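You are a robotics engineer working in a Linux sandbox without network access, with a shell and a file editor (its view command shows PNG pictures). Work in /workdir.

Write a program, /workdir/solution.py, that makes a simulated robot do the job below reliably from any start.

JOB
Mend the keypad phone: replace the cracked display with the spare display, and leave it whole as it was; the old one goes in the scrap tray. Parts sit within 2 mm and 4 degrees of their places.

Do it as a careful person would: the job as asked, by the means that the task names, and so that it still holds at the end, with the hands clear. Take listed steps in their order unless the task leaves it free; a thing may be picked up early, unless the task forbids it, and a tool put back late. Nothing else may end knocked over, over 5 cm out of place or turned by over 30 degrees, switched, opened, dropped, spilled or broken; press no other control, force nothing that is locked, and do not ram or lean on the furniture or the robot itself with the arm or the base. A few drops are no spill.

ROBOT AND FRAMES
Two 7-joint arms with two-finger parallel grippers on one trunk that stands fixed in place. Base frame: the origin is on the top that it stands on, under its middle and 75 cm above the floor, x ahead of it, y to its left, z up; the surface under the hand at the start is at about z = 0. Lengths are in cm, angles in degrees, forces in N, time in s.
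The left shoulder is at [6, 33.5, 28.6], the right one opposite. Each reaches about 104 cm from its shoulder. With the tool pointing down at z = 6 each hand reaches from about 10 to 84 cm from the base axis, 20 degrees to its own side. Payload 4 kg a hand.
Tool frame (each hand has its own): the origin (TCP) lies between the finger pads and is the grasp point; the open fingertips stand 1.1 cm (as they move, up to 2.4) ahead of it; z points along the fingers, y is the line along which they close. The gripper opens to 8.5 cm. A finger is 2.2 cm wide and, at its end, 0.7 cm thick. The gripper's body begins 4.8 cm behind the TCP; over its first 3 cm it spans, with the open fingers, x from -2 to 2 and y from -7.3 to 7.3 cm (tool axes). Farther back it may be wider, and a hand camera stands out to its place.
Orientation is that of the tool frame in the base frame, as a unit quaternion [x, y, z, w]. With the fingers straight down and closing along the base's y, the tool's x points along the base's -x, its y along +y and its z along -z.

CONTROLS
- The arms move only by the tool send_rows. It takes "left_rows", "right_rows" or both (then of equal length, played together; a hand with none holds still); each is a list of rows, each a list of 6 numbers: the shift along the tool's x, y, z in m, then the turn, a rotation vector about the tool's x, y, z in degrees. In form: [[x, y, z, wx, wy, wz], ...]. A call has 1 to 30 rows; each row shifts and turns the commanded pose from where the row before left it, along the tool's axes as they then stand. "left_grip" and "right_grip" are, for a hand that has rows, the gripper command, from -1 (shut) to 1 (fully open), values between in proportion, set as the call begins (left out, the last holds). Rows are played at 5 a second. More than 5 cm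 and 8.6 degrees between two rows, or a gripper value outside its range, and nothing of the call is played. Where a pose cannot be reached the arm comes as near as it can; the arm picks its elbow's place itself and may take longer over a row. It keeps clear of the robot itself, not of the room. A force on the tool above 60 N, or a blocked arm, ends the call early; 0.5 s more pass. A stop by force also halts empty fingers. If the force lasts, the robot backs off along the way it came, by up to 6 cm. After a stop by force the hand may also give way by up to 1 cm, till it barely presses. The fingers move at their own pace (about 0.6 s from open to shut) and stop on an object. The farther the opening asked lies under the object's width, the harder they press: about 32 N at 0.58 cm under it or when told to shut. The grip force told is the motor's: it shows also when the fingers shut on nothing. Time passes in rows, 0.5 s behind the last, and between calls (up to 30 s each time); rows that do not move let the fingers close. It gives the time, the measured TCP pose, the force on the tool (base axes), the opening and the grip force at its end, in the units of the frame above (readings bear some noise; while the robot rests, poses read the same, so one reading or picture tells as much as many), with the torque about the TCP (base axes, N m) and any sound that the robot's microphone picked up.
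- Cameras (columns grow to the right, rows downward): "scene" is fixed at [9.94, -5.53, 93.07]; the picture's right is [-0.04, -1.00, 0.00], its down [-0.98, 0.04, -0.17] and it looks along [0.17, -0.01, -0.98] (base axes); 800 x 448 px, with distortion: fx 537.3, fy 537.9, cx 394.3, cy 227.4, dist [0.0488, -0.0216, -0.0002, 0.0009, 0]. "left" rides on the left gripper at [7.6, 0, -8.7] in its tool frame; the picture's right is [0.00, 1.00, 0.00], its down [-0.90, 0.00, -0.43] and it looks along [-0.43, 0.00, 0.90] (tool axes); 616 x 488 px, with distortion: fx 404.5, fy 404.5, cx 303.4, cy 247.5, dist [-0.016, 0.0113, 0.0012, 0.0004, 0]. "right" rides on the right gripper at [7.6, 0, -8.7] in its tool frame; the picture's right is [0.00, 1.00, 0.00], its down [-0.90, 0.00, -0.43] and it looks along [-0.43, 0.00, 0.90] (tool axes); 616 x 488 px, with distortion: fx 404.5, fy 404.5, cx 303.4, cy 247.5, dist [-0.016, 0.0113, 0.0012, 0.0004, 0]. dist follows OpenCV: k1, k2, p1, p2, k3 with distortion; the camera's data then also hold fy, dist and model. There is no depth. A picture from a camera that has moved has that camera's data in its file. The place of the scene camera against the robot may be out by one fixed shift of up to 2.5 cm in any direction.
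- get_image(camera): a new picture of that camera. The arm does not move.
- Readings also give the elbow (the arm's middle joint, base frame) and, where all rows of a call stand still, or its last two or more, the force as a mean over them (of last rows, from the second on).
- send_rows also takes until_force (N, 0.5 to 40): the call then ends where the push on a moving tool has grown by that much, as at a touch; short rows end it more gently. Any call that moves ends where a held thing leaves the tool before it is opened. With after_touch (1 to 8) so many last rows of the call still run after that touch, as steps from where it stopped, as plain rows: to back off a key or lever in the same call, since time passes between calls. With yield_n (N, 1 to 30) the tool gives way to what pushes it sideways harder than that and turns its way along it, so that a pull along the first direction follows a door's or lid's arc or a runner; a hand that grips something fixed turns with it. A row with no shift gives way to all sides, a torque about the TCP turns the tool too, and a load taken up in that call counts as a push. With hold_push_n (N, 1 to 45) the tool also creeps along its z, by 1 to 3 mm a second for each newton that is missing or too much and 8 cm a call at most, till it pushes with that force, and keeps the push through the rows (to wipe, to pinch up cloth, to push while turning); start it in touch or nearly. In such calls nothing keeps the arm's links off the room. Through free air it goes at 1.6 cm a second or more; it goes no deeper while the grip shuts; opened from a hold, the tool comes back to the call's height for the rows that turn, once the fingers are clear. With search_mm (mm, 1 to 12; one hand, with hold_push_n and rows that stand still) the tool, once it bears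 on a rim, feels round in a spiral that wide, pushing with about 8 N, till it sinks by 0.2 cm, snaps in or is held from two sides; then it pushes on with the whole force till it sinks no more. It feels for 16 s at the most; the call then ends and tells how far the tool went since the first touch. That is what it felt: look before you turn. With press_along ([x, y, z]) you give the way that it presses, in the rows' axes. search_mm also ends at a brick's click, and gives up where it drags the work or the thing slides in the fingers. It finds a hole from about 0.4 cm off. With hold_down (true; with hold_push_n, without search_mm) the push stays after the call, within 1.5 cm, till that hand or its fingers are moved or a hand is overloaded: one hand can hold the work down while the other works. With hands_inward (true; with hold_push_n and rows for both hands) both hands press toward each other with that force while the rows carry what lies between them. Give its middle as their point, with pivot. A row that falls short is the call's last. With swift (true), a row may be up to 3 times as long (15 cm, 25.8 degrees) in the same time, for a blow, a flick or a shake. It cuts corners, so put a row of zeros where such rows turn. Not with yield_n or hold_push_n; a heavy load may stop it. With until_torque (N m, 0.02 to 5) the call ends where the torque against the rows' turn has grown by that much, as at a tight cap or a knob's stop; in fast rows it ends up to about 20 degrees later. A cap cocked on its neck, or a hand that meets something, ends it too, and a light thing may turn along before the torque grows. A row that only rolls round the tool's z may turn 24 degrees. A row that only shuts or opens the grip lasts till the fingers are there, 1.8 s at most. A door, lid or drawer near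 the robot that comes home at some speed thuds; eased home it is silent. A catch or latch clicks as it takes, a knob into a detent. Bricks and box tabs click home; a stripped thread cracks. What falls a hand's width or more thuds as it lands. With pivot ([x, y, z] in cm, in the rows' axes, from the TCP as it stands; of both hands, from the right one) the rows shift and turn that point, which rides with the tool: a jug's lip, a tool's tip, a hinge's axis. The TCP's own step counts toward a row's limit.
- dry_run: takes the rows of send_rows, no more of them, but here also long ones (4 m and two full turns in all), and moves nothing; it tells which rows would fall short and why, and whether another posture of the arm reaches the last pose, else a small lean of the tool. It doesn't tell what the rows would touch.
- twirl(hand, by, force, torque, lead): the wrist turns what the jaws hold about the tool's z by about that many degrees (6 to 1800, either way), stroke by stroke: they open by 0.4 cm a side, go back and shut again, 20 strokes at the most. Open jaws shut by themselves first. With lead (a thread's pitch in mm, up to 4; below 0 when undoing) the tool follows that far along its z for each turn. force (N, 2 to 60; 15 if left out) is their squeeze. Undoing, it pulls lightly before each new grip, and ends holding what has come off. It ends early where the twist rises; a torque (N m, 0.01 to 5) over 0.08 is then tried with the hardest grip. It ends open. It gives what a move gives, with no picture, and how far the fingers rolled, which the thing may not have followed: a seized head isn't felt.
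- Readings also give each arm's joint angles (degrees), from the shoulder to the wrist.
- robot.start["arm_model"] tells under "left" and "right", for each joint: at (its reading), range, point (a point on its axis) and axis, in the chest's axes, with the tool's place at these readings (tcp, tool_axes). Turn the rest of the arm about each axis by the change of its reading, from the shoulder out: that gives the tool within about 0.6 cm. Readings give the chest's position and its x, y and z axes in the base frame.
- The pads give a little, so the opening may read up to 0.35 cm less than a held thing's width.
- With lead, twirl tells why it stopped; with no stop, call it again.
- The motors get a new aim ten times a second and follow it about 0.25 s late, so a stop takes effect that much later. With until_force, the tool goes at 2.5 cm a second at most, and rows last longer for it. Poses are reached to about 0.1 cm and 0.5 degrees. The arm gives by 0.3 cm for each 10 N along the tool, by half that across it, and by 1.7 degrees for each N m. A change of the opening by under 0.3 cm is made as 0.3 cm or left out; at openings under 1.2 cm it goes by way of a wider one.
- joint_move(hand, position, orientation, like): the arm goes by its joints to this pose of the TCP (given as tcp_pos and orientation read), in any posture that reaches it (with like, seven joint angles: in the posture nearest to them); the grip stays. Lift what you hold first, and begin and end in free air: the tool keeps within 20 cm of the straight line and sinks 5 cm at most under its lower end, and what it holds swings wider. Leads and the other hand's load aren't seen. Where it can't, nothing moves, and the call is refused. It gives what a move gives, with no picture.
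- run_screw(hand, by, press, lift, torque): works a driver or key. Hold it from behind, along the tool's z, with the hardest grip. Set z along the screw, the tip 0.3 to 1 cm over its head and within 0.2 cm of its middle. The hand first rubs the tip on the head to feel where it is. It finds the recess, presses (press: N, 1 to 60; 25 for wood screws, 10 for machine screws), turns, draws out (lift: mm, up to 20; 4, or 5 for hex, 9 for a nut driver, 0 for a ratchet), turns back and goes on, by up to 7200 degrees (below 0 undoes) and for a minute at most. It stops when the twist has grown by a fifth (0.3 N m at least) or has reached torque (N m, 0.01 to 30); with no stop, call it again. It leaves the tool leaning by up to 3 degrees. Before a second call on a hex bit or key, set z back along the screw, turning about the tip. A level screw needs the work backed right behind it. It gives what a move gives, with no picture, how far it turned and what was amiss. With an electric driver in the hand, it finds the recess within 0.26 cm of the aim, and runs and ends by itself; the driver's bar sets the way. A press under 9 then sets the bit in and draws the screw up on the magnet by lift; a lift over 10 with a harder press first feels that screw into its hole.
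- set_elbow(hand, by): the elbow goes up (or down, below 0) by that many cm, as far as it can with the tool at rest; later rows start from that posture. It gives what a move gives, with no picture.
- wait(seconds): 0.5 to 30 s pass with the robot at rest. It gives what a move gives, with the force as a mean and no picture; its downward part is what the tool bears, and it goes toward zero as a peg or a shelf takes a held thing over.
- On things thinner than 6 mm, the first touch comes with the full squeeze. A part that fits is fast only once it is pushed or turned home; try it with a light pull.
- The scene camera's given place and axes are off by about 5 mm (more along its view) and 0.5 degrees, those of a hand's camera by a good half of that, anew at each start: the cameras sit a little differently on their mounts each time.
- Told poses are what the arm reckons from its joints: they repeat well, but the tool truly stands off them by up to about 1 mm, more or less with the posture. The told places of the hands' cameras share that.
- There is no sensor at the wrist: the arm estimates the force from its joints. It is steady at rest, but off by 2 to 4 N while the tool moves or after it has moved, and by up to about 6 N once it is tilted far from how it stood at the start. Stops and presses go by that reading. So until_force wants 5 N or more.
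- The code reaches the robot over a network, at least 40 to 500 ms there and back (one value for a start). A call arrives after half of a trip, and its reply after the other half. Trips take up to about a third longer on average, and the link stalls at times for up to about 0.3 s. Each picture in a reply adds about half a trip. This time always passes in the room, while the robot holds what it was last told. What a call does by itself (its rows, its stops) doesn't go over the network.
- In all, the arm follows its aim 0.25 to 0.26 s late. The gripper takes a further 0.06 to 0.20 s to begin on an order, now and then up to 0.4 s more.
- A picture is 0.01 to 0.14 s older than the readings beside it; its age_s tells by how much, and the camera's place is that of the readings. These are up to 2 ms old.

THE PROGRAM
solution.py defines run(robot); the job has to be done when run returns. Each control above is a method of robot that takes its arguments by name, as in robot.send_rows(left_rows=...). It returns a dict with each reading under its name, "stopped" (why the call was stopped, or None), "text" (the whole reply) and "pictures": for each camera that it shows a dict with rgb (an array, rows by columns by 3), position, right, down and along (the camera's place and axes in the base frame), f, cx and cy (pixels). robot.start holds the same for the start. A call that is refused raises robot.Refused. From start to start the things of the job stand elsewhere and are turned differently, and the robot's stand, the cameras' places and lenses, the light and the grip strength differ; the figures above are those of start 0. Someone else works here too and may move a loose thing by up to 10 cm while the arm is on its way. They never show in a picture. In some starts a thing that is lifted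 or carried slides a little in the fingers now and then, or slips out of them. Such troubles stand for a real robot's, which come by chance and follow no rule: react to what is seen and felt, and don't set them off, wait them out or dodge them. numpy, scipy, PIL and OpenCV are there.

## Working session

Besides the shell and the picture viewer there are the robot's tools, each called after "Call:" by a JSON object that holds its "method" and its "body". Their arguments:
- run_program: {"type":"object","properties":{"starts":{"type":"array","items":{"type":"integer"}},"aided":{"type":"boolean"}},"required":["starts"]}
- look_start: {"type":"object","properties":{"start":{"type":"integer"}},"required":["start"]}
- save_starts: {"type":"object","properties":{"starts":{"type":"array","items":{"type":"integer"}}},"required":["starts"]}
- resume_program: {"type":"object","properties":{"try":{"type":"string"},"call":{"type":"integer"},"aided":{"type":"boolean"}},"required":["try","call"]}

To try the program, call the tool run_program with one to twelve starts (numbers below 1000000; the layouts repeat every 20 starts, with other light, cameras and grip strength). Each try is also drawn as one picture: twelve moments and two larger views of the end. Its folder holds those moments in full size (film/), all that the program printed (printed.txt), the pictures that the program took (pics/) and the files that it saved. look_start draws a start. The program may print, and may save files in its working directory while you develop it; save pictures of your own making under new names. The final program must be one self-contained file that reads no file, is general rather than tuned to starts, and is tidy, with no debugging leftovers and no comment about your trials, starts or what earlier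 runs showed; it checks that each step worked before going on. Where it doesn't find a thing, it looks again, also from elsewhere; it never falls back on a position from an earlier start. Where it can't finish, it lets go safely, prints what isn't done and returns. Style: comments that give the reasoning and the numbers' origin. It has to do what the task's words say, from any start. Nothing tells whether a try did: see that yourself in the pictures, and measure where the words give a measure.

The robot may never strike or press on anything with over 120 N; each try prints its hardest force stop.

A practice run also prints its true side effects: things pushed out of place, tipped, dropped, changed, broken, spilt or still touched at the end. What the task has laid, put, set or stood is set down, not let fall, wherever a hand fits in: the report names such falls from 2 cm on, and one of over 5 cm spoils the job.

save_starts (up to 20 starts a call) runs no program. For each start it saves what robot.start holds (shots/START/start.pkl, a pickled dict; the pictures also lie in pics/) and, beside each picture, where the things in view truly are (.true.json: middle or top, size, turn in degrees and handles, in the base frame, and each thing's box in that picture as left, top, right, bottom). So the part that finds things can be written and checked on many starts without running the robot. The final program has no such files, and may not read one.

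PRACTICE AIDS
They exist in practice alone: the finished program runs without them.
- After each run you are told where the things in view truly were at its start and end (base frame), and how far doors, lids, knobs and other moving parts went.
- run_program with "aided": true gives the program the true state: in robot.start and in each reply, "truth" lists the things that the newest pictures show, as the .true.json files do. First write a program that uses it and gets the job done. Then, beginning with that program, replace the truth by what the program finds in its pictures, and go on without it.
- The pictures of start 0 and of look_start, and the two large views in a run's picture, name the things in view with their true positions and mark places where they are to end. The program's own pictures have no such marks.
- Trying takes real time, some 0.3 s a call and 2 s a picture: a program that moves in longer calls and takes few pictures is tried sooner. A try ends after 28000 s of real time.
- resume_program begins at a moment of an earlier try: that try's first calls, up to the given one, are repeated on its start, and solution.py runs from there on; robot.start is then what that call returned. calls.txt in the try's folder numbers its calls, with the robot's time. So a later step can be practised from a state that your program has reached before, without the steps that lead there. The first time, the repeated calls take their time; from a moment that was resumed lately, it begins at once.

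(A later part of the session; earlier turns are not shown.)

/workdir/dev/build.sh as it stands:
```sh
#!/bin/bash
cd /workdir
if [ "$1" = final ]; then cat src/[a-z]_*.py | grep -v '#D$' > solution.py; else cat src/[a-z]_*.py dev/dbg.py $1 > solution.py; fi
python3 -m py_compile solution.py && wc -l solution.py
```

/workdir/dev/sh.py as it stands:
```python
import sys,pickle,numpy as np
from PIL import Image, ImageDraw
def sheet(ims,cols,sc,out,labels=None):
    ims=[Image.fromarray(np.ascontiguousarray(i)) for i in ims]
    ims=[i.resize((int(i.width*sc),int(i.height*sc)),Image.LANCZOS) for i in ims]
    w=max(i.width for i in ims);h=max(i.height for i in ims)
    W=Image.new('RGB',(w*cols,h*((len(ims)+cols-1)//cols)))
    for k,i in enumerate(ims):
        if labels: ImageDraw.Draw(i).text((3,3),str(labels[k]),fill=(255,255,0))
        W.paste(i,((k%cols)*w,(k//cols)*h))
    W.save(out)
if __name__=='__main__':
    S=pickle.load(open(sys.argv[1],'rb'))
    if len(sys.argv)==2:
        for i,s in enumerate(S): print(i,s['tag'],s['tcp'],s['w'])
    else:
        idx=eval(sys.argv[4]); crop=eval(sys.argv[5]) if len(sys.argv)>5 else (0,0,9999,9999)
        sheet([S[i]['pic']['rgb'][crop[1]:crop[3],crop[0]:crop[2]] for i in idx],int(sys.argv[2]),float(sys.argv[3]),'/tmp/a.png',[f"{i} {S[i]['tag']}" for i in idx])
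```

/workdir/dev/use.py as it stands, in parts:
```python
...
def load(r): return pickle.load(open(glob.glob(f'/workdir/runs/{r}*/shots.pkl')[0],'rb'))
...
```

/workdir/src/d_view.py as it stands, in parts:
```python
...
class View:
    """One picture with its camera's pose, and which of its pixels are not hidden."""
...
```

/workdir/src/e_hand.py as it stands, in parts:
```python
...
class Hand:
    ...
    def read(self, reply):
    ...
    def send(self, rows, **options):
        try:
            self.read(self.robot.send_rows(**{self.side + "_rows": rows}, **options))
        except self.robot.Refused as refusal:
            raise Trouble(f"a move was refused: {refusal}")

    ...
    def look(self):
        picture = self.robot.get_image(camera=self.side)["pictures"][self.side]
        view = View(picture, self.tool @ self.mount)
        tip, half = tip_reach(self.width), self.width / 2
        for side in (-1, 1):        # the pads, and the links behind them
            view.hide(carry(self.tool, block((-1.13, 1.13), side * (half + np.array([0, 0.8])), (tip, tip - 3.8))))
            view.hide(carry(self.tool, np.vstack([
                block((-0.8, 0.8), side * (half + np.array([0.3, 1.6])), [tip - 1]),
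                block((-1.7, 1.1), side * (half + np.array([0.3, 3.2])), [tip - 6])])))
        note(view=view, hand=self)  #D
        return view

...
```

Call:
{"method": "run_program", "body": {"starts": [179,180,181,182,183,184,185,186,187,188,189,370]}}

```text
start 179: the program ran to its end; ended at 409 s after 256 calls; force stops 0; side effects: none; picture: runs/048_start179/film.png
truly, at the start (base frame, cm): spare display middle [19.6, 8.9, 1.3], turned -123.0 degrees; keypad middle [26.2, -10.0, 2.3], turned -90.0 degrees; display bezel middle [31.3, -10.0, 2.2], turned -90.0 degrees; phone cover middle [28.8, -10.0, 2.2], turned -90.0 degrees; cracked display middle [31.5, -10.0, 2.2], turned -90.0 degrees; scrap top [32.0, -31.3, 0.4], turned -126.0 degrees; leaflet middle [56.4, -1.6, 13.3], turned -90.0 degrees; scrap tray middle [32.0, -31.3, 1.1], turned -126.0 degrees; parts mat middle [26.6, 9.6, 0.6], turned -123.0 degrees
truly, at the end (base frame, cm): spare display middle [31.5, -10.0, 2.2], turned -90.0 degrees; keypad middle [26.2, -10.0, 2.3], turned -90.0 degrees; display bezel middle [31.2, -10.0, 2.2], turned -90.0 degrees; phone cover middle [28.8, -10.0, 2.2], turned -90.0 degrees; cracked display middle [32.1, -31.5, 0.6], turned -124.0 degrees; scrap top [32.0, -31.3, 0.4], turned -126.0 degrees; parts mat middle [26.6, 9.6, 0.6], turned -123.0 degrees; keypad phone middle [28.8, -10.0, 1.5], turned -90.0 degrees; leaflet middle [56.4, -1.6, 13.3], turned -90.0 degrees; scrap tray middle [32.0, -31.3, 1.1], turned -126.0 degrees; shield can middle [44.5, 42.2, 1.2], turned -90.0 degrees
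put the cracked display in the scrap tray: the display did not come to rest on the tray's floor
put the cracked display in the scrap tray: the display did not come to rest on the tray's floor
The phone is whole again with the spare display, and the cracked one is in the scrap tray.

start 180: the program ran to its end; ended at 256 s after 188 calls; force stops 0; side effects: none; picture: runs/048_start180/film.png
truly, at the start (base frame, cm): spare display middle [26.5, 11.3, 1.3], turned -86.0 degrees; keypad middle [26.2, -5.0, 2.3], turned -90.0 degrees; display bezel middle [31.3, -5.0, 2.2], turned -90.0 degrees; phone cover middle [28.8, -5.0, 2.2], turned -90.0 degrees; cracked display middle [31.5, -5.0, 2.2], turned -90.0 degrees; scrap top [27.6, -21.6, 0.4], turned -90.0 degrees; parts mat middle [31.6, 16.2, 0.6], turned -86.0 degrees; leaflet middle [57.3, -4.9, 13.3], turned -97.0 degrees; keypad phone middle [28.8, -5.0, 1.5], turned -90.0 degrees; scrap tray middle [27.6, -21.6, 1.1], turned -90.0 degrees; shield can middle [44.5, 47.2, 1.2], turned -90.0 degrees
truly, at the end (base frame, cm): spare display middle [31.5, -5.0, 2.2], turned -90.0 degrees; keypad middle [26.3, -5.0, 2.3], turned -90.0 degrees; display bezel middle [31.3, -5.0, 2.2], turned -90.0 degrees; phone cover middle [28.8, -5.0, 2.2], turned -90.0 degrees; cracked display middle [27.7, -21.6, 0.6], turned -124.0 degrees; scrap top [27.6, -21.6, 0.4], turned -90.0 degrees; parts mat middle [31.6, 16.2, 0.6], turned -86.0 degrees; keypad phone middle [28.8, -5.0, 1.5], turned -90.0 degrees; leaflet middle [57.3, -4.9, 13.3], turned -97.0 degrees; scrap tray middle [27.6, -21.6, 1.1], turned -90.0 degrees
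The phone is whole again with the spare display, and the cracked one is in the scrap tray.

start 181: the program ran to its end; ended at 373 s after 203 calls; force stops 0; side effects: none; picture: runs/048_start181/film.png
truly, at the start (base frame, cm): spare display middle [21.8, 12.2, 1.3], turned -85.0 degrees; keypad middle [26.2, -5.0, 2.3], turned -90.0 degrees; display bezel middle [31.3, -5.0, 2.2], turned -90.0 degrees; phone cover middle [28.8, -5.0, 2.2], turned -90.0 degrees; cracked display middle [31.5, -5.0, 2.2], turned -90.0 degrees; scrap top [25.2, -22.2, 0.4], turned -66.0 degrees; leaflet middle [55.9, -4.3, 13.3], turned -85.0 degrees; scrap tray middle [25.2, -22.2, 1.1], turned -66.0 degrees; keypad phone middle [28.8, -5.0, 1.5], turned -90.0 degrees; parts mat middle [26.9, 17.1, 0.6], turned -85.0 degrees
truly, at the end (base frame, cm): spare display middle [31.6, -5.0, 2.2], turned -90.0 degrees; keypad middle [26.3, -5.0, 2.3], turned -90.0 degrees; display bezel middle [31.3, -5.0, 2.2], turned -90.0 degrees; phone cover middle [28.8, -5.0, 2.2], turned -90.0 degrees; cracked display middle [25.3, -22.2, 0.6], turned -125.0 degrees; scrap top [25.2, -22.2, 0.4], turned -66.0 degrees; parts mat middle [26.9, 17.2, 0.6], turned -85.0 degrees; keypad phone middle [28.8, -5.0, 1.5], turned -90.0 degrees; leaflet middle [55.9, -4.3, 13.3], turned -85.0 degrees; scrap tray middle [25.2, -22.2, 1.1], turned -66.0 degrees
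The phone is whole again with the spare display, and the cracked one is in the scrap tray.

start 182: the program ran to its end; ended at 459 s after 289 calls; force stops 0; side effects: none; picture: runs/048_start182/film.png
truly, at the start (base frame, cm): spare display middle [33.1, 9.1, 1.3], turned -69.0 degrees; keypad middle [26.2, -5.0, 2.3], turned -90.0 degrees; display bezel middle [31.3, -5.0, 2.2], turned -90.0 degrees; phone cover middle [28.8, -5.0, 2.2], turned -90.0 degrees; cracked display middle [31.5, -5.0, 2.2], turned -90.0 degrees; scrap top [23.1, -17.0, 0.4], turned -87.0 degrees; parts mat middle [36.6, 15.3, 0.6], turned -69.0 degrees; leaflet middle [60.5, -11.3, 13.3], turned -91.0 degrees; keypad phone middle [28.8, -5.0, 1.5], turned -90.0 degrees; scrap tray middle [23.1, -17.0, 1.1], turned -87.0 degrees; shield can middle [44.5, 47.2, 1.2], turned -90.0 degrees
truly, at the end (base frame, cm): spare display middle [31.6, -5.0, 2.2], turned -90.0 degrees; keypad middle [26.3, -5.0, 2.3], turned -90.0 degrees; display bezel middle [31.3, -5.0, 2.2], turned -90.0 degrees; phone cover middle [28.8, -5.0, 2.2], turned -90.0 degrees; cracked display middle [23.1, -17.1, 0.6], turned -126.0 degrees; scrap top [23.1, -17.0, 0.4], turned -87.0 degrees; parts mat middle [36.6, 15.3, 0.6], turned -69.0 degrees; keypad phone middle [28.8, -5.0, 1.5], turned -90.0 degrees; scrap tray middle [23.1, -17.0, 1.1], turned -87.0 degrees; leaflet middle [60.5, -11.3, 13.3], turned -91.0 degrees
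fit the keypad: the keypad is not down on its seat
fit the keypad: the keypad is not down on its seat
fit the keypad: the keypad is not down on its seat
fit the keypad: the keypad is not down on its seat
The phone is whole again with the spare display, and the cracked one is in the scrap tray.

start 183: the program ran to its end; ended at 317 s after 221 calls; force stops 0; side effects: none; picture: runs/048_start183/film.png
truly, at the start (base frame, cm): spare display middle [24.4, 11.6, 1.3], turned -93.0 degrees; keypad middle [26.2, -5.0, 2.3], turned -90.0 degrees; display bezel middle [31.3, -5.0, 2.2], turned -90.0 degrees; phone cover middle [28.8, -5.0, 2.2], turned -90.0 degrees; cracked display middle [31.5, -5.0, 2.2], turned -90.0 degrees; scrap top [17.2, -18.3, 0.4], turned -65.0 degrees; leaflet middle [55.1, -7.4, 13.3], turned -90.0 degrees; parts mat middle [30.1, 15.8, 0.6], turned -93.0 degrees; keypad phone middle [28.8, -5.0, 1.5], turned -90.0 degrees
truly, at the end (base frame, cm): spare display middle [31.5, -5.0, 2.2], turned -90.0 degrees; keypad middle [26.3, -5.0, 2.3], turned -90.0 degrees; display bezel middle [31.3, -5.0, 2.2], turned -90.0 degrees; phone cover middle [28.8, -5.0, 2.2], turned -90.0 degrees; cracked display middle [17.1, -18.5, 0.6], turned -128.0 degrees; scrap top [17.2, -18.3, 0.4], turned -65.0 degrees; parts mat middle [30.1, 15.8, 0.6], turned -93.0 degrees; keypad phone middle [28.8, -5.0, 1.5], turned -90.0 degrees; leaflet middle [55.1, -7.4, 13.3], turned -90.0 degrees; scrap tray middle [17.2, -18.3, 1.1], turned -65.0 degrees
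put the cracked display in the scrap tray: the cracked display slipped out of the fingers
put the cracked display in the scrap tray: the cracked display slipped out of the fingers
fit the bezel: the bezel slipped out of the fingers
The phone is whole again with the spare display, and the cracked one is in the scrap tray.

start 184: the program ran to its end; ended at 254 s after 185 calls; force stops 0; side effects: none; picture: runs/048_start184/film.png
truly, at the start (base frame, cm): spare display middle [19.0, 9.1, 1.3], turned -90.0 degrees; keypad middle [26.2, -5.0, 2.3], turned -90.0 degrees; display bezel middle [31.3, -5.0, 2.2], turned -90.0 degrees; phone cover middle [28.8, -5.0, 2.2], turned -90.0 degrees; cracked display middle [31.5, -5.0, 2.2], turned -90.0 degrees; scrap top [21.2, -19.0, 0.4], turned -103.0 degrees; leaflet middle [57.6, 1.8, 13.3], turned -90.0 degrees; keypad phone middle [28.8, -5.0, 1.5], turned -90.0 degrees; parts mat middle [24.5, 13.6, 0.6], turned -90.0 degrees; scrap tray middle [21.2, -19.0, 1.1], turned -103.0 degrees
truly, at the end (base frame, cm): spare display middle [31.5, -4.9, 2.2], turned -90.0 degrees; keypad middle [26.3, -4.9, 2.3], turned -90.0 degrees; display bezel middle [31.3, -5.0, 2.2], turned -90.0 degrees; phone cover middle [28.8, -5.0, 2.2], turned -90.0 degrees; cracked display middle [21.4, -19.1, 0.6], turned -127.0 degrees; scrap top [21.2, -19.0, 0.4], turned -103.0 degrees; parts mat middle [24.5, 13.6, 0.6], turned -90.0 degrees; keypad phone middle [28.8, -5.0, 1.5], turned -90.0 degrees; leaflet middle [57.6, 1.8, 13.3], turned -90.0 degrees; scrap tray middle [21.2, -19.0, 1.1], turned -103.0 degrees
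The phone is whole again with the spare display, and the cracked one is in the scrap tray.

start 185: the program ran to its end; ended at 291 s after 189 calls; force stops 0; side effects: none; picture: runs/048_start185/film.png
truly, at the start (base frame, cm): spare display middle [20.8, 6.7, 1.3], turned -73.0 degrees; keypad middle [26.2, -5.0, 2.3], turned -90.0 degrees; display bezel middle [31.3, -5.0, 2.2], turned -90.0 degrees; phone cover middle [28.8, -5.0, 2.2], turned -90.0 degrees; cracked display middle [31.5, -5.0, 2.2], turned -90.0 degrees; scrap top [36.4, -19.7, 0.4], turned -91.0 degrees; leaflet middle [55.9, -7.6, 13.3], turned -88.0 degrees; parts mat middle [24.8, 12.6, 0.6], turned -73.0 degrees; keypad phone middle [28.8, -5.0, 1.5], turned -90.0 degrees; scrap tray middle [36.4, -19.7, 1.1], turned -91.0 degrees; shield can middle [44.5, 47.2, 1.2], turned -90.0 degrees
truly, at the end (base frame, cm): spare display middle [31.5, -5.0, 2.2], turned -90.0 degrees; keypad middle [26.2, -5.0, 2.3], turned -90.0 degrees; display bezel middle [31.2, -5.0, 2.2], turned -89.0 degrees; phone cover middle [28.8, -5.0, 2.2], turned -90.0 degrees; cracked display middle [36.5, -19.7, 0.6], turned -120.0 degrees; scrap top [36.4, -19.7, 0.4], turned -91.0 degrees; parts mat middle [24.8, 12.6, 0.6], turned -73.0 degrees; keypad phone middle [28.8, -5.0, 1.5], turned -90.0 degrees; leaflet middle [55.9, -7.6, 13.3], turned -88.0 degrees; scrap tray middle [36.4, -19.7, 1.1], turned -91.0 degrees
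The phone is whole again with the spare display, and the cracked one is in the scrap tray.

start 186: the program ran to its end; ended at 335 s after 203 calls; force stops 0; side effects: none; picture: runs/048_start186/film.png
truly, at the start (base frame, cm): spare display middle [20.4, 11.8, 1.3], turned -115.0 degrees; keypad middle [21.2, -5.0, 2.3], turned -90.0 degrees; display bezel middle [26.3, -5.0, 2.2], turned -90.0 degrees; phone cover middle [23.8, -5.0, 2.2], turned -90.0 degrees; cracked display middle [26.5, -5.0, 2.2], turned -90.0 degrees; scrap top [23.3, -16.3, 0.4], turned 104.0 degrees; leaflet middle [53.6, -1.7, 13.3], turned -86.0 degrees; parts mat middle [27.3, 13.5, 0.6], turned -115.0 degrees; scrap tray middle [23.3, -16.3, 1.1], turned 104.0 degrees
truly, at the end (base frame, cm): spare display middle [26.5, -5.0, 2.2], turned -90.0 degrees; keypad middle [21.3, -5.0, 2.3], turned -90.0 degrees; display bezel middle [26.3, -5.0, 2.2], turned -90.0 degrees; phone cover middle [23.8, -5.0, 2.2], turned -90.0 degrees; cracked display middle [23.3, -16.4, 0.6], turned -125.0 degrees; scrap top [23.3, -16.3, 0.4], turned 104.0 degrees; parts mat middle [27.3, 13.5, 0.6], turned -115.0 degrees; keypad phone middle [23.8, -5.0, 1.5], turned -90.0 degrees; leaflet middle [53.6, -1.7, 13.3], turned -86.0 degrees; scrap tray middle [23.3, -16.3, 1.1], turned 104.0 degrees
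The phone is whole again with the spare display, and the cracked one is in the scrap tray.

start 187: the program ran to its end; ended at 272 s after 200 calls; force stops 0; side effects: none; picture: runs/048_start187/film.png
truly, at the start (base frame, cm): spare display middle [25.3, 6.3, 1.3], turned -92.0 degrees; keypad middle [26.2, -5.0, 2.3], turned -90.0 degrees; display bezel middle [31.3, -5.0, 2.2], turned -90.0 degrees; phone cover middle [28.8, -5.0, 2.2], turned -90.0 degrees; cracked display middle [31.5, -5.0, 2.2], turned -90.0 degrees; scrap top [21.5, -19.6, 0.4], turned -55.0 degrees; leaflet middle [56.7, -7.2, 13.3], turned -84.0 degrees; parts mat middle [30.9, 10.7, 0.6], turned -92.0 degrees; scrap tray middle [21.5, -19.6, 1.1], turned -55.0 degrees; keypad phone middle [28.8, -5.0, 1.5], turned -90.0 degrees
truly, at the end (base frame, cm): spare display middle [31.5, -5.0, 2.2], turned -90.0 degrees; keypad middle [26.2, -5.0, 2.3], turned -90.0 degrees; display bezel middle [31.2, -5.0, 2.2], turned -90.0 degrees; phone cover middle [28.8, -5.0, 2.2], turned -90.0 degrees; cracked display middle [21.6, -19.7, 0.6], turned -127.0 degrees; scrap top [21.5, -19.6, 0.4], turned -55.0 degrees; parts mat middle [30.9, 10.7, 0.6], turned -92.0 degrees; keypad phone middle [28.8, -5.0, 1.5], turned -90.0 degrees; leaflet middle [56.7, -7.2, 13.3], turned -84.0 degrees; scrap tray middle [21.5, -19.6, 1.1], turned -55.0 degrees
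The phone is whole again with the spare display, and the cracked one is in the scrap tray.

start 188: the program ran to its end; ended at 286 s after 193 calls; force stops 0; side effects: none; picture: runs/048_start188/film.png
truly, at the start (base frame, cm): spare display middle [11.8, 9.7, 1.3], turned -101.0 degrees; keypad middle [21.2, -5.0, 2.3], turned -90.0 degrees; display bezel middle [26.3, -5.0, 2.2], turned -90.0 degrees; phone cover middle [23.8, -5.0, 2.2], turned -90.0 degrees; cracked display middle [26.5, -5.0, 2.2], turned -90.0 degrees; scrap top [28.4, -26.2, 0.4], turned -70.0 degrees; leaflet middle [52.8, 0.1, 13.3], turned -90.0 degrees; keypad phone middle [23.8, -5.0, 1.5], turned -90.0 degrees; parts mat middle [18.1, 13.1, 0.6], turned -101.0 degrees; scrap tray middle [28.4, -26.2, 1.1], turned -70.0 degrees
truly, at the end (base frame, cm): spare display middle [26.5, -5.0, 2.2], turned -90.0 degrees; keypad middle [21.3, -5.0, 2.3], turned -90.0 degrees; display bezel middle [26.3, -5.0, 2.2], turned -90.0 degrees; phone cover middle [23.8, -5.0, 2.2], turned -90.0 degrees; cracked display middle [28.6, -26.3, 0.6], turned -125.0 degrees; scrap top [28.4, -26.2, 0.4], turned -70.0 degrees; parts mat middle [18.1, 13.1, 0.6], turned -101.0 degrees; keypad phone middle [23.8, -5.0, 1.5], turned -90.0 degrees; leaflet middle [52.8, 0.1, 13.3], turned -90.0 degrees
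The phone is whole again with the spare display, and the cracked one is in the scrap tray.

start 189: the program ran to its end; ended at 282 s after 214 calls; force stops 0; side effects: none; picture: runs/048_start189/film.png
truly, at the start (base frame, cm): spare display middle [19.7, 5.2, 1.3], turned -86.0 degrees; keypad middle [26.2, -5.0, 2.3], turned -90.0 degrees; display bezel middle [31.3, -5.0, 2.2], turned -90.0 degrees; phone cover middle [28.8, -5.0, 2.2], turned -90.0 degrees; cracked display middle [31.5, -5.0, 2.2], turned -90.0 degrees; scrap top [22.9, -24.6, 0.4], turned -97.0 degrees; leaflet middle [55.3, -13.6, 13.3], turned -93.0 degrees; keypad phone middle [28.8, -5.0, 1.5], turned -90.0 degrees; parts mat middle [24.9, 10.0, 0.6], turned -86.0 degrees; scrap tray middle [22.9, -24.6, 1.1], turned -97.0 degrees
truly, at the end (base frame, cm): spare display middle [31.5, -5.0, 2.2], turned -90.0 degrees; keypad middle [26.2, -5.0, 2.3], turned -90.0 degrees; display bezel middle [31.2, -5.0, 2.2], turned -90.0 degrees; phone cover middle [28.8, -5.0, 2.2], turned -90.0 degrees; cracked display middle [23.5, -23.1, 0.6], turned -124.0 degrees; scrap top [22.9, -24.6, 0.4], turned -97.0 degrees; parts mat middle [24.9, 10.0, 0.6], turned -87.0 degrees; keypad phone middle [28.8, -5.0, 1.5], turned -90.0 degrees; leaflet middle [55.3, -13.6, 13.3], turned -93.0 degrees; scrap tray middle [22.9, -24.6, 1.1], turned -97.0 degrees
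put the cracked display in the scrap tray: the cracked display slipped out of the fingers
put the cracked display in the scrap tray: the cracked display slipped out of the fingers
fit the spare display: the spare display is not down on its seat
The phone is whole again with the spare display, and the cracked one is in the scrap tray.

start 370: the program ran to its end; ended at 278 s after 199 calls; force stops 0; side effects: none; picture: runs/048_start370/film.png
truly, at the start (base frame, cm): spare display middle [19.6, 14.8, 1.3], turned -121.0 degrees; keypad middle [26.2, -5.0, 2.3], turned -90.0 degrees; display bezel middle [31.3, -5.0, 2.2], turned -90.0 degrees; phone cover middle [28.8, -5.0, 2.2], turned -90.0 degrees; cracked display middle [31.5, -5.0, 2.2], turned -90.0 degrees; scrap top [34.1, -21.2, 0.4], turned -109.0 degrees; leaflet middle [57.2, -12.4, 13.3], turned -94.0 degrees; keypad phone middle [28.8, -5.0, 1.5], turned -90.0 degrees; scrap tray middle [34.1, -21.2, 1.1], turned -109.0 degrees; parts mat middle [26.6, 15.8, 0.6], turned -121.0 degrees
truly, at the end (base frame, cm): spare display middle [31.5, -5.0, 2.2], turned -90.0 degrees; keypad middle [26.3, -5.0, 2.3], turned -90.0 degrees; display bezel middle [31.3, -5.0, 2.2], turned -90.0 degrees; phone cover middle [28.8, -5.0, 2.2], turned -90.0 degrees; cracked display middle [34.3, -21.3, 0.6], turned -121.0 degrees; scrap top [34.1, -21.2, 0.4], turned -109.0 degrees; parts mat middle [26.6, 15.8, 0.6], turned -121.0 degrees; keypad phone middle [28.8, -5.0, 1.5], turned -90.0 degrees; leaflet middle [57.2, -12.4, 13.3], turned -94.0 degrees; scrap tray middle [34.1, -21.2, 1.1], turned -109.0 degrees
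The phone is whole again with the spare display, and the cracked one is in the scrap tray.
```

```bash
cd /workdir; python3 dev/endcheck.py 048; cat runs/048_start179/calls.txt | sed -n 75,185p | tr '\n' ';' | sed 's/send_rows/sr/g;s/get_image/IMG/g'; echo; ls runs/048_start179/pics | grep png | tr '\n' ' '; echo; ls runs/048_start182/pics | grep png | tr '\n' ' '; cat dev/endcheck.py
```

```text
start179 cover dz [-0.5 -0.7 -0.3 -0.4] keypad dz [-0.3 -0.3 -0.3 -0.3] keypad dxy [-0.1 -0.3] 0.75
start180 cover dz [ 0.2 -0.   0.  -0.1] keypad dz [-0.1 -0.2 -0.1 -0.2] keypad dxy [ 0.2 -0.3] 0.77
start181 cover dz [ 0.2  0.3 -0.1  0. ] keypad dz [-0.2 -0.1 -0.2 -0.1] keypad dxy [ 0.1 -0.2] 0.81
start182 cover dz [-0.1  0.2 -0.2  0. ] keypad dz [-0.3 -0.3 -0.1 -0.1] keypad dxy [0.1 0.1] 0.79
start183 cover dz [ 0.2  0.1 -0.2 -0.3] keypad dz [ 0.  0.  0. -0.] keypad dxy [-0.1 -0.1] 0.68
start184 cover dz [ 0.3  0.2 -0.1 -0.2] keypad dz [-0.   0.1  0.   0.1] keypad dxy [-0.1  0.3] 0.7
start185 cover dz [-0.   0.1 -0.4 -0.3] keypad dz [-0.2 -0.1 -0.1 -0.1] keypad dxy [-0.2 -0.1] 0.8
start186 cover dz [-0.4 -0.3 -0.1  0.1] keypad dz [-0.2 -0.3 -0.2 -0.3] keypad dxy [ 0.5 -0.2] 0.79
start187 cover dz [-0.2  0.1 -0.4 -0.1] keypad dz [-0.1 -0.1 -0.1 -0. ] keypad dxy [-0.  -0.2] 0.67
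start188 cover dz [ 0.2 -0.  -0.2 -0.5] keypad dz [-0.1 -0.2 -0.1 -0.1] keypad dxy [ 0.1 -0.1] 0.81
start189 cover dz [ 0.1 -0.2  0.1 -0.2] keypad dz [-0.2 -0.2 -0.1 -0.1] keypad dxy [0.1 0. ] 0.66
start370 cover dz [0.4 0.2 0.3 0.1] keypad dz [0.3 0.3 0.3 0.3] keypad dxy [-0.1 -0. ] 0.82
75 137.6 s sr;76 139.4 s sr;77 141.6 s sr;78 142.7 s sr;79 143.6 s sr;80 144.6 s sr;81 144.8 s IMG;82 146.2 s sr;83 148.7 s sr;84 148.9 s IMG;85 151.2 s sr;86 151.4 s IMG;87 154.5 s sr;88 154.7 s IMG;89 156.6 s sr;90 158.9 s sr;91 160.1 s sr;92 161.6 s sr;93 162.5 s sr;94 162.7 s IMG;95 165.0 s sr;96 165.2 s IMG;97 168.5 s sr;98 171.2 s sr;99 171.7 s dry_run;100 172.8 s sr;101 173.7 s sr;102 176.8 s sr;103 177.1 s IMG;104 178.3 s sr;105 180.4 s sr;106 182.8 s sr;107 184.5 s sr;108 185.6 s sr;109 186.5 s sr;110 186.7 s IMG;111 188.3 s sr;112 191.0 s sr;113 191.3 s IMG;114 194.2 s sr;115 194.4 s IMG;116 199.1 s sr;117 199.3 s IMG;118 201.4 s sr;119 203.7 s sr;120 204.8 s sr;121 206.6 s sr;122 207.6 s sr;123 207.8 s IMG;124 212.0 s sr;125 212.2 s IMG;126 215.9 s sr;127 218.7 s sr;128 219.0 s dry_run;129 220.7 s sr;130 221.6 s sr;131 225.5 s sr;132 225.7 s IMG;133 227.0 s sr;134 227.9 s sr;135 230.0 s sr;136 232.2 s sr;137 233.3 s sr;138 234.5 s sr;139 235.5 s sr;140 235.8 s IMG;141 237.2 s sr;142 240.6 s sr;143 240.9 s IMG;144 243.3 s sr;145 243.5 s IMG;146 247.8 s sr;147 248.1 s IMG;148 250.1 s sr;149 253.2 s sr;150 254.9 s sr;151 256.4 s sr;152 257.3 s sr;153 257.6 s IMG;154 261.2 s sr;155 261.5 s IMG;156 265.0 s sr;157 267.9 s sr;158 269.0 s sr;159 270.1 s sr;160 271.8 s sr;161 272.0 s IMG;162 274.4 s sr;163 274.7 s IMG;164 279.7 s sr;165 279.9 s IMG;166 282.0 s sr;167 284.1 s sr;168 285.2 s sr;169 286.8 s sr;170 287.7 s sr;171 287.9 s IMG;172 290.9 s sr;173 291.1 s IMG;174 293.1 s sr;175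 293.3 s IMG;176 294.8 s sr;177 297.2 s sr;178 297.4 s IMG;179 299.0 s sr;180 301.3 s sr;181 301.5 s IMG;182 303.0 s sr;183 305.4 s sr;184 305.6 s IMG;185 307.3 s sr;
000_left.png 000_right.png 000_scene.png 008_left.png 011_left.png 013_left.png 016_left.png 019_left.png 021_left.png 024_left.png 026_left.png 029_left.png 032_left.png 034_left.png 037_left.png 044_left.png 048_left.png 056_left.png 060_left.png 068_left.png 071_left.png 079_left.png 082_left.png 089_left.png 092_left.png 100_left.png 104_left.png 106_left.png 108_left.png 115_left.png 118_left.png 126_left.png 134_left.png 137_left.png 139_left.png 142_left.png 148_left.png 151_left.png 159_left.png 167_left.png 171_left.png 173_left.png 175_left.png 182_left.png 184_left.png 191_left.png 193_left.png 195_left.png 202_left.png 204_left.png 206_left.png 209_left.png 213_left.png 216_left.png 220_left.png 222_left.png 229_left.png 231_left.png 233_left.png 236_left.png 242_left.png 244_left.png 250_left.png 252_left.png 255_left.png 258_left.png 261_left.png 264_left.png 269_left.png 271_left.png 277_left.png 279_left.png 281_left.png 285_left.png 291_left.png 
000_left.png 000_right.png 000_scene.png 008_left.png 011_left.png 014_left.png 017_left.png 020_left.png 022_left.png 025_left.png 028_left.png 030_left.png 033_left.png 040_left.png 044_left.png 053_left.png 057_left.png 066_left.png 070_left.png 079_left.png 081_left.png 089_left.png 092_left.png 100_left.png 104_left.png 107_left.png 109_left.png 116_left.png 118_left.png 125_left.png 128_left.png 130_left.png 137_left.png 139_left.png 141_left.png 145_left.png 148_left.png 153_left.png 155_left.png 162_left.png 164_left.png 166_left.png 169_left.png 175_left.png 181_left.png 183_left.png 190_left.png 192_left.png 194_left.png 197_left.png 202_left.png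 204_left.png 210_left.png 212_left.png 215_left.png 218_left.png 222_left.png 224_left.png 231_left.png 233_left.png 235_left.png 238_left.png 242_left.png 245_left.png 248_left.png 252_left.png 254_left.png 261_left.png 264_left.png 272_left.png 274_left.png 279_left.png 285_left.png 287_left.png 293_left.png 295_left.png 297_left.png 301_left.png 305_left.png 307_left.png 309_left.png 316_left.png 318_left.png 320_left.png 323_left.png 328_left.png # usage: endcheck.py RUN  -> cover and keypad, last picture against first close picture (mm)
exec(open('/workdir/dev/use.py').read())
import json
def vw(p):
    d=json.load(open(p[:-4]+'.json')); d['rgb']=cv2.imread(p)[:,:,::-1].copy(); return View(d)
def meas(p):
    v=vw(p); c=v.camera
    g=shift(c[0,3]+7.6,c[1,3],2.55)
    C=find(v,COVER,g,2.0,10)
    if C is None: return None
    K=Fit(v,KEYPAD,C@shift(-2.63,0,0.107),LOOSE,(4,3,2,2))
    return C,K.pose,K.match
for r in sorted(glob.glob(f'/workdir/runs/{sys.argv[1]}_*')):
    ps=sorted(glob.glob(r+'/pics/*_left.png'),key=lambda p:int(os.path.basename(p).split('_')[0]))
    last=meas(ps[-1]); cl=np.array(json.load(open(ps[-1][:-4]+'.json'))['position'])
    first=None
    for p in ps[1:25]:
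        if np.linalg.norm(np.array(json.load(open(p[:-4]+'.json'))['position'])-cl)<.6:
            first=meas(p); break
    if first is None or last is None: print(r,'?'); continue
    hz=lambda T,m: carry(T,m.corners()[1::2])[:,2]
    print(r[-8:],'cover dz',(10*(hz(last[0],COVER)-hz(first[0],COVER))).round(1),'keypad dz',(10*(hz(last[1],KEYPAD)-hz(first[1],KEYPAD))).round(1),'keypad dxy',(10*((inverse(last[0])@last[1])[:2,3]-(inverse(first[0])@first[1])[:2,3])).round(1),round(last[2],2))
```

View /workdir/runs/048_start179/film.png

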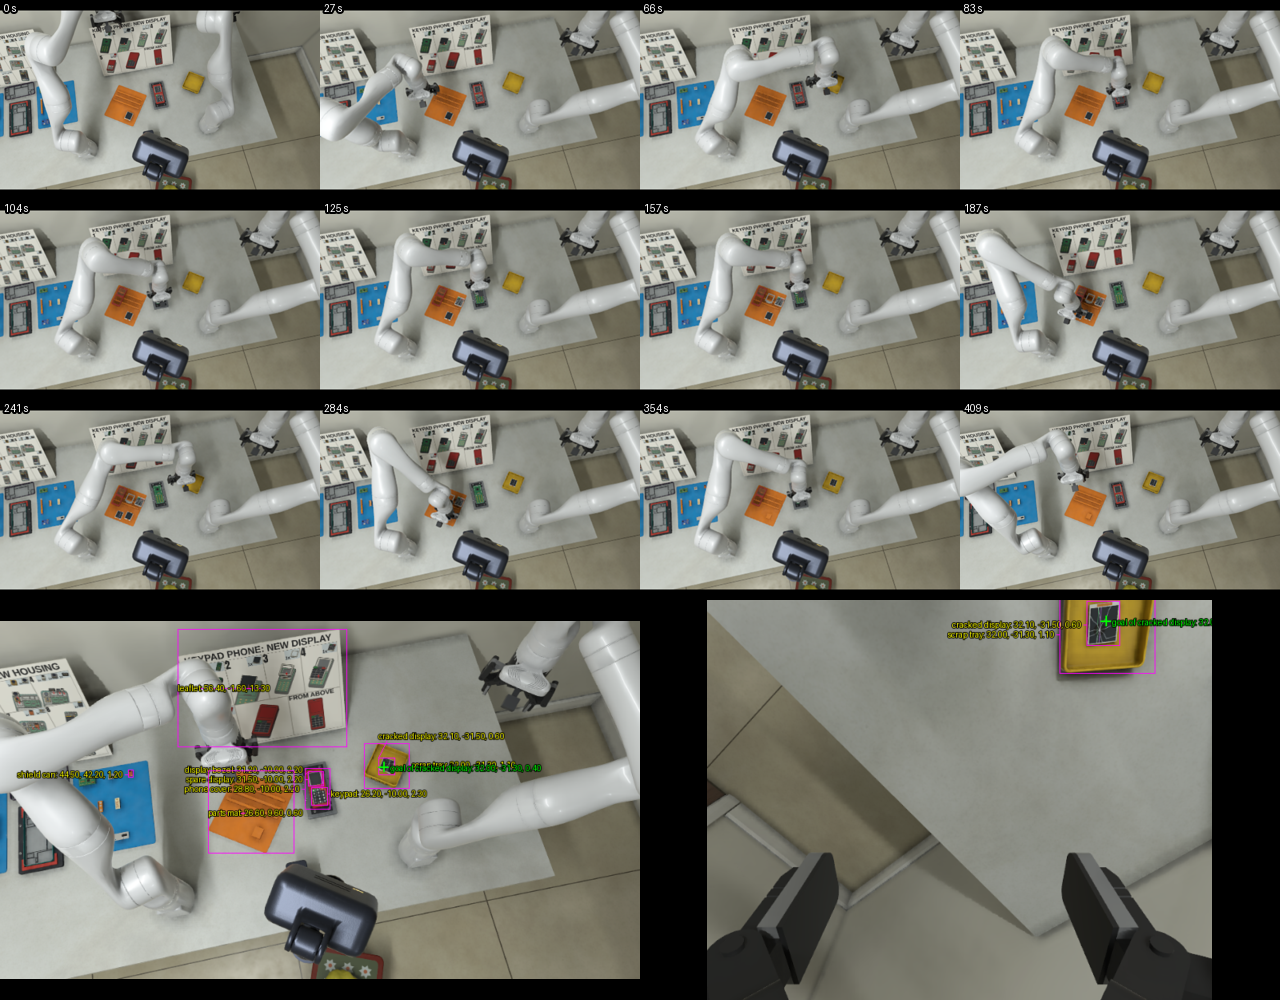

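```bash
cd /workdir; dev/build.sh
```

```text
1347 solution.py
```

Call:
{"method": "run_program", "body": {"starts": [179,182,189,39], "aided": true}}

```text
start 179: the program ran to its end; ended at 356 s after 221 calls; force stops 0; side effects: none; picture: runs/049_start179/film.png
truly, at the start (base frame, cm): spare display middle [19.6, 8.9, 1.3], turned -123.0 degrees; keypad middle [26.2, -10.0, 2.3], turned -90.0 degrees; display bezel middle [31.3, -10.0, 2.2], turned -90.0 degrees; phone cover middle [28.8, -10.0, 2.2], turned -90.0 degrees; cracked display middle [31.5, -10.0, 2.2], turned -90.0 degrees; scrap top [32.0, -31.3, 0.4], turned -126.0 degrees; leaflet middle [56.4, -1.6, 13.3], turned -90.0 degrees; scrap tray middle [32.0, -31.3, 1.1], turned -126.0 degrees; parts mat middle [26.6, 9.6, 0.6], turned -123.0 degrees
truly, at the end (base frame, cm): spare display middle [31.5, -10.0, 2.2], turned -90.0 degrees; keypad middle [26.3, -10.0, 2.3], turned -90.0 degrees; display bezel middle [31.3, -10.0, 2.2], turned -90.0 degrees; phone cover middle [28.8, -10.0, 2.2], turned -90.0 degrees; cracked display middle [32.1, -31.4, 0.6], turned -123.0 degrees; scrap top [32.0, -31.3, 0.4], turned -126.0 degrees; parts mat middle [26.6, 9.6, 0.6], turned -123.0 degrees; keypad phone middle [28.8, -10.0, 1.5], turned -90.0 degrees; leaflet middle [56.4, -1.6, 13.3], turned -90.0 degrees; scrap tray middle [32.0, -31.3, 1.1], turned -126.0 degrees; shield can middle [44.5, 42.2, 1.2], turned -90.0 degrees
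put the cracked display in the scrap tray: the display did not come to rest on the tray's floor
The phone is whole again with the spare display, and the cracked one is in the scrap tray.
END calls 221 pictures 62 t 355.8

start 182: the program ran to its end; ended at 337 s after 200 calls; force stops 0; side effects: none; picture: runs/049_start182/film.png
truly, at the start (base frame, cm): spare display middle [33.1, 9.1, 1.3], turned -69.0 degrees; keypad middle [26.2, -5.0, 2.3], turned -90.0 degrees; display bezel middle [31.3, -5.0, 2.2], turned -90.0 degrees; phone cover middle [28.8, -5.0, 2.2], turned -90.0 degrees; cracked display middle [31.5, -5.0, 2.2], turned -90.0 degrees; scrap top [23.1, -17.0, 0.4], turned -87.0 degrees; parts mat middle [36.6, 15.3, 0.6], turned -69.0 degrees; leaflet middle [60.5, -11.3, 13.3], turned -91.0 degrees; keypad phone middle [28.8, -5.0, 1.5], turned -90.0 degrees; scrap tray middle [23.1, -17.0, 1.1], turned -87.0 degrees; shield can middle [44.5, 47.2, 1.2], turned -90.0 degrees
truly, at the end (base frame, cm): spare display middle [31.6, -5.0, 2.2], turned -90.0 degrees; keypad middle [26.3, -5.0, 2.3], turned -90.0 degrees; display bezel middle [31.3, -5.0, 2.2], turned -90.0 degrees; phone cover middle [28.8, -5.0, 2.2], turned -90.0 degrees; cracked display middle [23.2, -17.0, 0.6], turned -126.0 degrees; scrap top [23.1, -17.0, 0.4], turned -87.0 degrees; parts mat middle [36.6, 15.3, 0.6], turned -69.0 degrees; keypad phone middle [28.8, -5.0, 1.5], turned -90.0 degrees; scrap tray middle [23.1, -17.0, 1.1], turned -87.0 degrees; leaflet middle [60.5, -11.3, 13.3], turned -91.0 degrees
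The phone is whole again with the spare display, and the cracked one is in the scrap tray.
END calls 200 pictures 58 t 336.5

start 189: the program ran to its end; ended at 332 s after 229 calls; force stops 0; side effects: none; picture: runs/049_start189/film.png
truly, at the start (base frame, cm): spare display middle [19.7, 5.2, 1.3], turned -86.0 degrees; keypad middle [26.2, -5.0, 2.3], turned -90.0 degrees; display bezel middle [31.3, -5.0, 2.2], turned -90.0 degrees; phone cover middle [28.8, -5.0, 2.2], turned -90.0 degrees; cracked display middle [31.5, -5.0, 2.2], turned -90.0 degrees; scrap top [22.9, -24.6, 0.4], turned -97.0 degrees; leaflet middle [55.3, -13.6, 13.3], turned -93.0 degrees; keypad phone middle [28.8, -5.0, 1.5], turned -90.0 degrees; parts mat middle [24.9, 10.0, 0.6], turned -86.0 degrees; scrap tray middle [22.9, -24.6, 1.1], turned -97.0 degrees
truly, at the end (base frame, cm): spare display middle [31.5, -5.0, 2.2], turned -90.0 degrees; keypad middle [26.2, -5.0, 2.3], turned -90.0 degrees; display bezel middle [31.3, -5.0, 2.2], turned -90.0 degrees; phone cover middle [28.8, -5.0, 2.2], turned -90.0 degrees; cracked display middle [22.9, -24.6, 0.6], turned -127.0 degrees; scrap top [22.9, -24.6, 0.4], turned -97.0 degrees; parts mat middle [24.9, 10.0, 0.6], turned -86.0 degrees; keypad phone middle [28.8, -5.0, 1.5], turned -90.0 degrees; leaflet middle [55.3, -13.6, 13.3], turned -93.0 degrees; scrap tray middle [22.9, -24.6, 1.1], turned -97.0 degrees
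take off the cover: the cover slipped out of the fingers
put the cracked display in the scrap tray: the cracked display slipped out of the fingers
The phone is whole again with the spare display, and the cracked one is in the scrap tray.
END calls 229 pictures 66 t 331.7

start 39: the program ran to its end; ended at 317 s after 202 calls; force stops 0; side effects: none; picture: runs/049_start39/film.png
truly, at the start (base frame, cm): spare display middle [19.6, 8.9, 1.3], turned -123.0 degrees; keypad middle [26.2, -10.0, 2.3], turned -90.0 degrees; display bezel middle [31.3, -10.0, 2.2], turned -90.0 degrees; phone cover middle [28.8, -10.0, 2.2], turned -90.0 degrees; cracked display middle [31.5, -10.0, 2.2], turned -90.0 degrees; scrap top [32.0, -31.3, 0.4], turned -126.0 degrees; leaflet middle [56.4, -1.6, 13.3], turned -90.0 degrees; scrap tray middle [32.0, -31.3, 1.1], turned -126.0 degrees; parts mat middle [26.6, 9.6, 0.6], turned -123.0 degrees
truly, at the end (base frame, cm): spare display middle [31.5, -10.1, 2.2], turned -90.0 degrees; keypad middle [26.2, -10.1, 2.4], turned -90.0 degrees; display bezel middle [31.3, -10.0, 2.2], turned -90.0 degrees; phone cover middle [28.8, -10.0, 2.2], turned -90.0 degrees; cracked display middle [32.2, -31.5, 0.6], turned -124.0 degrees; scrap top [31.9, -31.4, 0.4], turned -126.0 degrees; parts mat middle [26.6, 9.7, 0.6], turned -123.0 degrees; keypad phone middle [28.8, -10.0, 1.5], turned -90.0 degrees; leaflet middle [56.4, -1.6, 13.3], turned -90.0 degrees; scrap tray middle [31.9, -31.4, 1.1], turned -126.0 degrees; shield can middle [44.5, 42.2, 1.2], turned -90.0 degrees; short cover plate middle [26.1, 46.2, 1.2], turned -90.0 degrees
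The phone is whole again with the spare display, and the cracked one is in the scrap tray.
END calls 202 pictures 58 t 316.5
```

```bash
cd /workdir; for s in 179 39; do grep -B7 -A2 "lowered" runs/049_start$s/log.txt | awk '/TRAY/{p=1} p{print} /lowered/{if(p){p=0;print "--"}}' | cut -c1-190; echo =====; done; grep -h "^mat " runs/049_start179/log.txt runs/049_start39/log.txt; for f in runs/0[34]*_start*/log.txt; do awk -v f=$f '/STEP put the cracked/{p=1} /STEP fit the spare/{p=0} p&&/TRAY/{t=NR} p&&/lowered/&&NR-t<6{print f,$0}' $f; done | awk '{gsub(/\[/,"");print $3,$6}' | sort -k2 -n | awk '{printf "%s/%s ",substr($1,1,1),$2}'
```

```text
    #27 c97 TRAY ['0.96/0.78', '0.22/0.76', '0.22/0.65']
      mv [ 0.254  0.177  2.395 -0.091  0.08  -0.019] err [ 0.058 -0.034  0.007  0.179 -0.102 -0.143] [ 0.4 -0.6  0.1] 
      mv [ 0.093  0.082  1.09  -0.054  0.031  0.043] err [-0.093 -0.057 -0.47   0.179 -0.102 -0.143] [-0.8 -1.3  5.6] 
  lowered False [-0.033 -0.019  0.126  0.179 -0.102 -0.143] [-0.8 -1.3  5.6]
--
    #34 c126 TRAY ['0.94/0.77', '0.21/0.62', '0.13/0.75']
      mv [ 0.29   0.144  2.325 -0.245 -0.12  -0.115] err [ 0.049 -0.032  0.08   0.041 -0.183  0.211] [ 0.9 -1.3  1.8] 
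      mv [ 0.101  0.079  1.068 -0.012  0.055 -0.063] err [-0.063 -0.087 -0.53  -0.068 -0.15   0.216] [ 1.  -0.1  1.9] STOP
  lowered True [-0.    -0.049  0.066 -0.068 -0.15   0.216] [ 1.  -0.1  1.9]
--
=====
    #27 c97 TRAY ['0.95/0.77', '0.20/0.62', '0.15/0.75']
      mv [ 0.227  0.153  2.389  0.064 -0.008  0.06 ] err [-0.014 -0.061  0.013 -0.127  0.166  0.25 ] [-0.9 -0.1  1.5] 
      mv [ 0.11   0.083  1.089  0.038 -0.05  -0.075] err [-0.102 -0.052 -0.573 -0.127  0.166  0.25 ] [-2.5  0.7  1.7] STOP
  lowered True [-0.043 -0.016  0.023 -0.127  0.166  0.25 ] [-2.5  0.7  1.7]
--
=====
mat [ 26.627   9.705   0.168   0.      0.    -33.34 ] tray [ 32.109 -31.35    1.958   0.      0.    -35.746] spare [ 19.624   8.993   1.336   0.075  -0.213 -33.384] table -0.03589267991156775
mat [ 26.578   9.678   0.198   0.      0.    -33.379] tray [ 32.079 -31.399   1.99    0.      0.    -35.642] spare [ 19.584   8.933   1.43   -0.007  -0.146 -33.303] table -0.01809383316285773
T/-0.053 T/-0.052 T/-0.044 T/-0.042 T/-0.036 T/-0.034 T/-0.03 T/-0.029 T/-0.023 T/-0.022 T/-0.02 T/-0.018 T/-0.015 T/-0.012 T/-0.012 T/-0.012 T/-0.01 T/-0.01 T/-0.009 T/-0.008 T/-0.008 T/-0.007 T/-0.006 T/-0.005 T/-0.005 T/-0.001 T/0.001 T/0.002 T/0.003 T/0.006 T/0.007 T/0.01 T/0.012 T/0.013 T/0.013 T/0.013 T/0.015 T/0.016 T/0.017 T/0.02 T/0.023 T/0.023 T/0.027 T/0.027 T/0.027 T/0.028 T/0.028 T/0.029 T/0.03 T/0.03 T/0.031 T/0.035 T/0.036 T/0.037 T/0.037 T/0.038 T/0.038 T/0.038 T/0.04 T/0.042 T/0.042 T/0.044 T/0.045 T/0.047 T/0.047 T/0.047 T/0.051 T/0.053 T/0.053 T/0.056 T/0.066 T/0.07 T/0.083 T/0.084 T/0.091 T/0.093 T/0.097 T/0.099 T/0.099 F/0.126 
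```

```bash
cd /workdir; cat > /tmp/t10.py <<'EOF'
exec(open('/workdir/dev/use.py').read())
import json
def vw(p):
    d=json.load(open(p[:-4]+'.json')); d['rgb']=cv2.imread(p)[:,:,::-1].copy(); return View(d)
ims=[]
for n in (79,175,181,202,222,242,274,301):
    p=f'runs/048_start182/pics/{n:03d}_left.png'; ims.append(cv2.resize(cv2.imread(p)[60:400,140:480,::-1],None,fx=1.2,fy=1.2,interpolation=cv2.INTER_CUBIC))
sheet(ims,4,1,'/tmp/a.png')
EOF
python3 /tmp/t10.py
```

```text
(no output)
```

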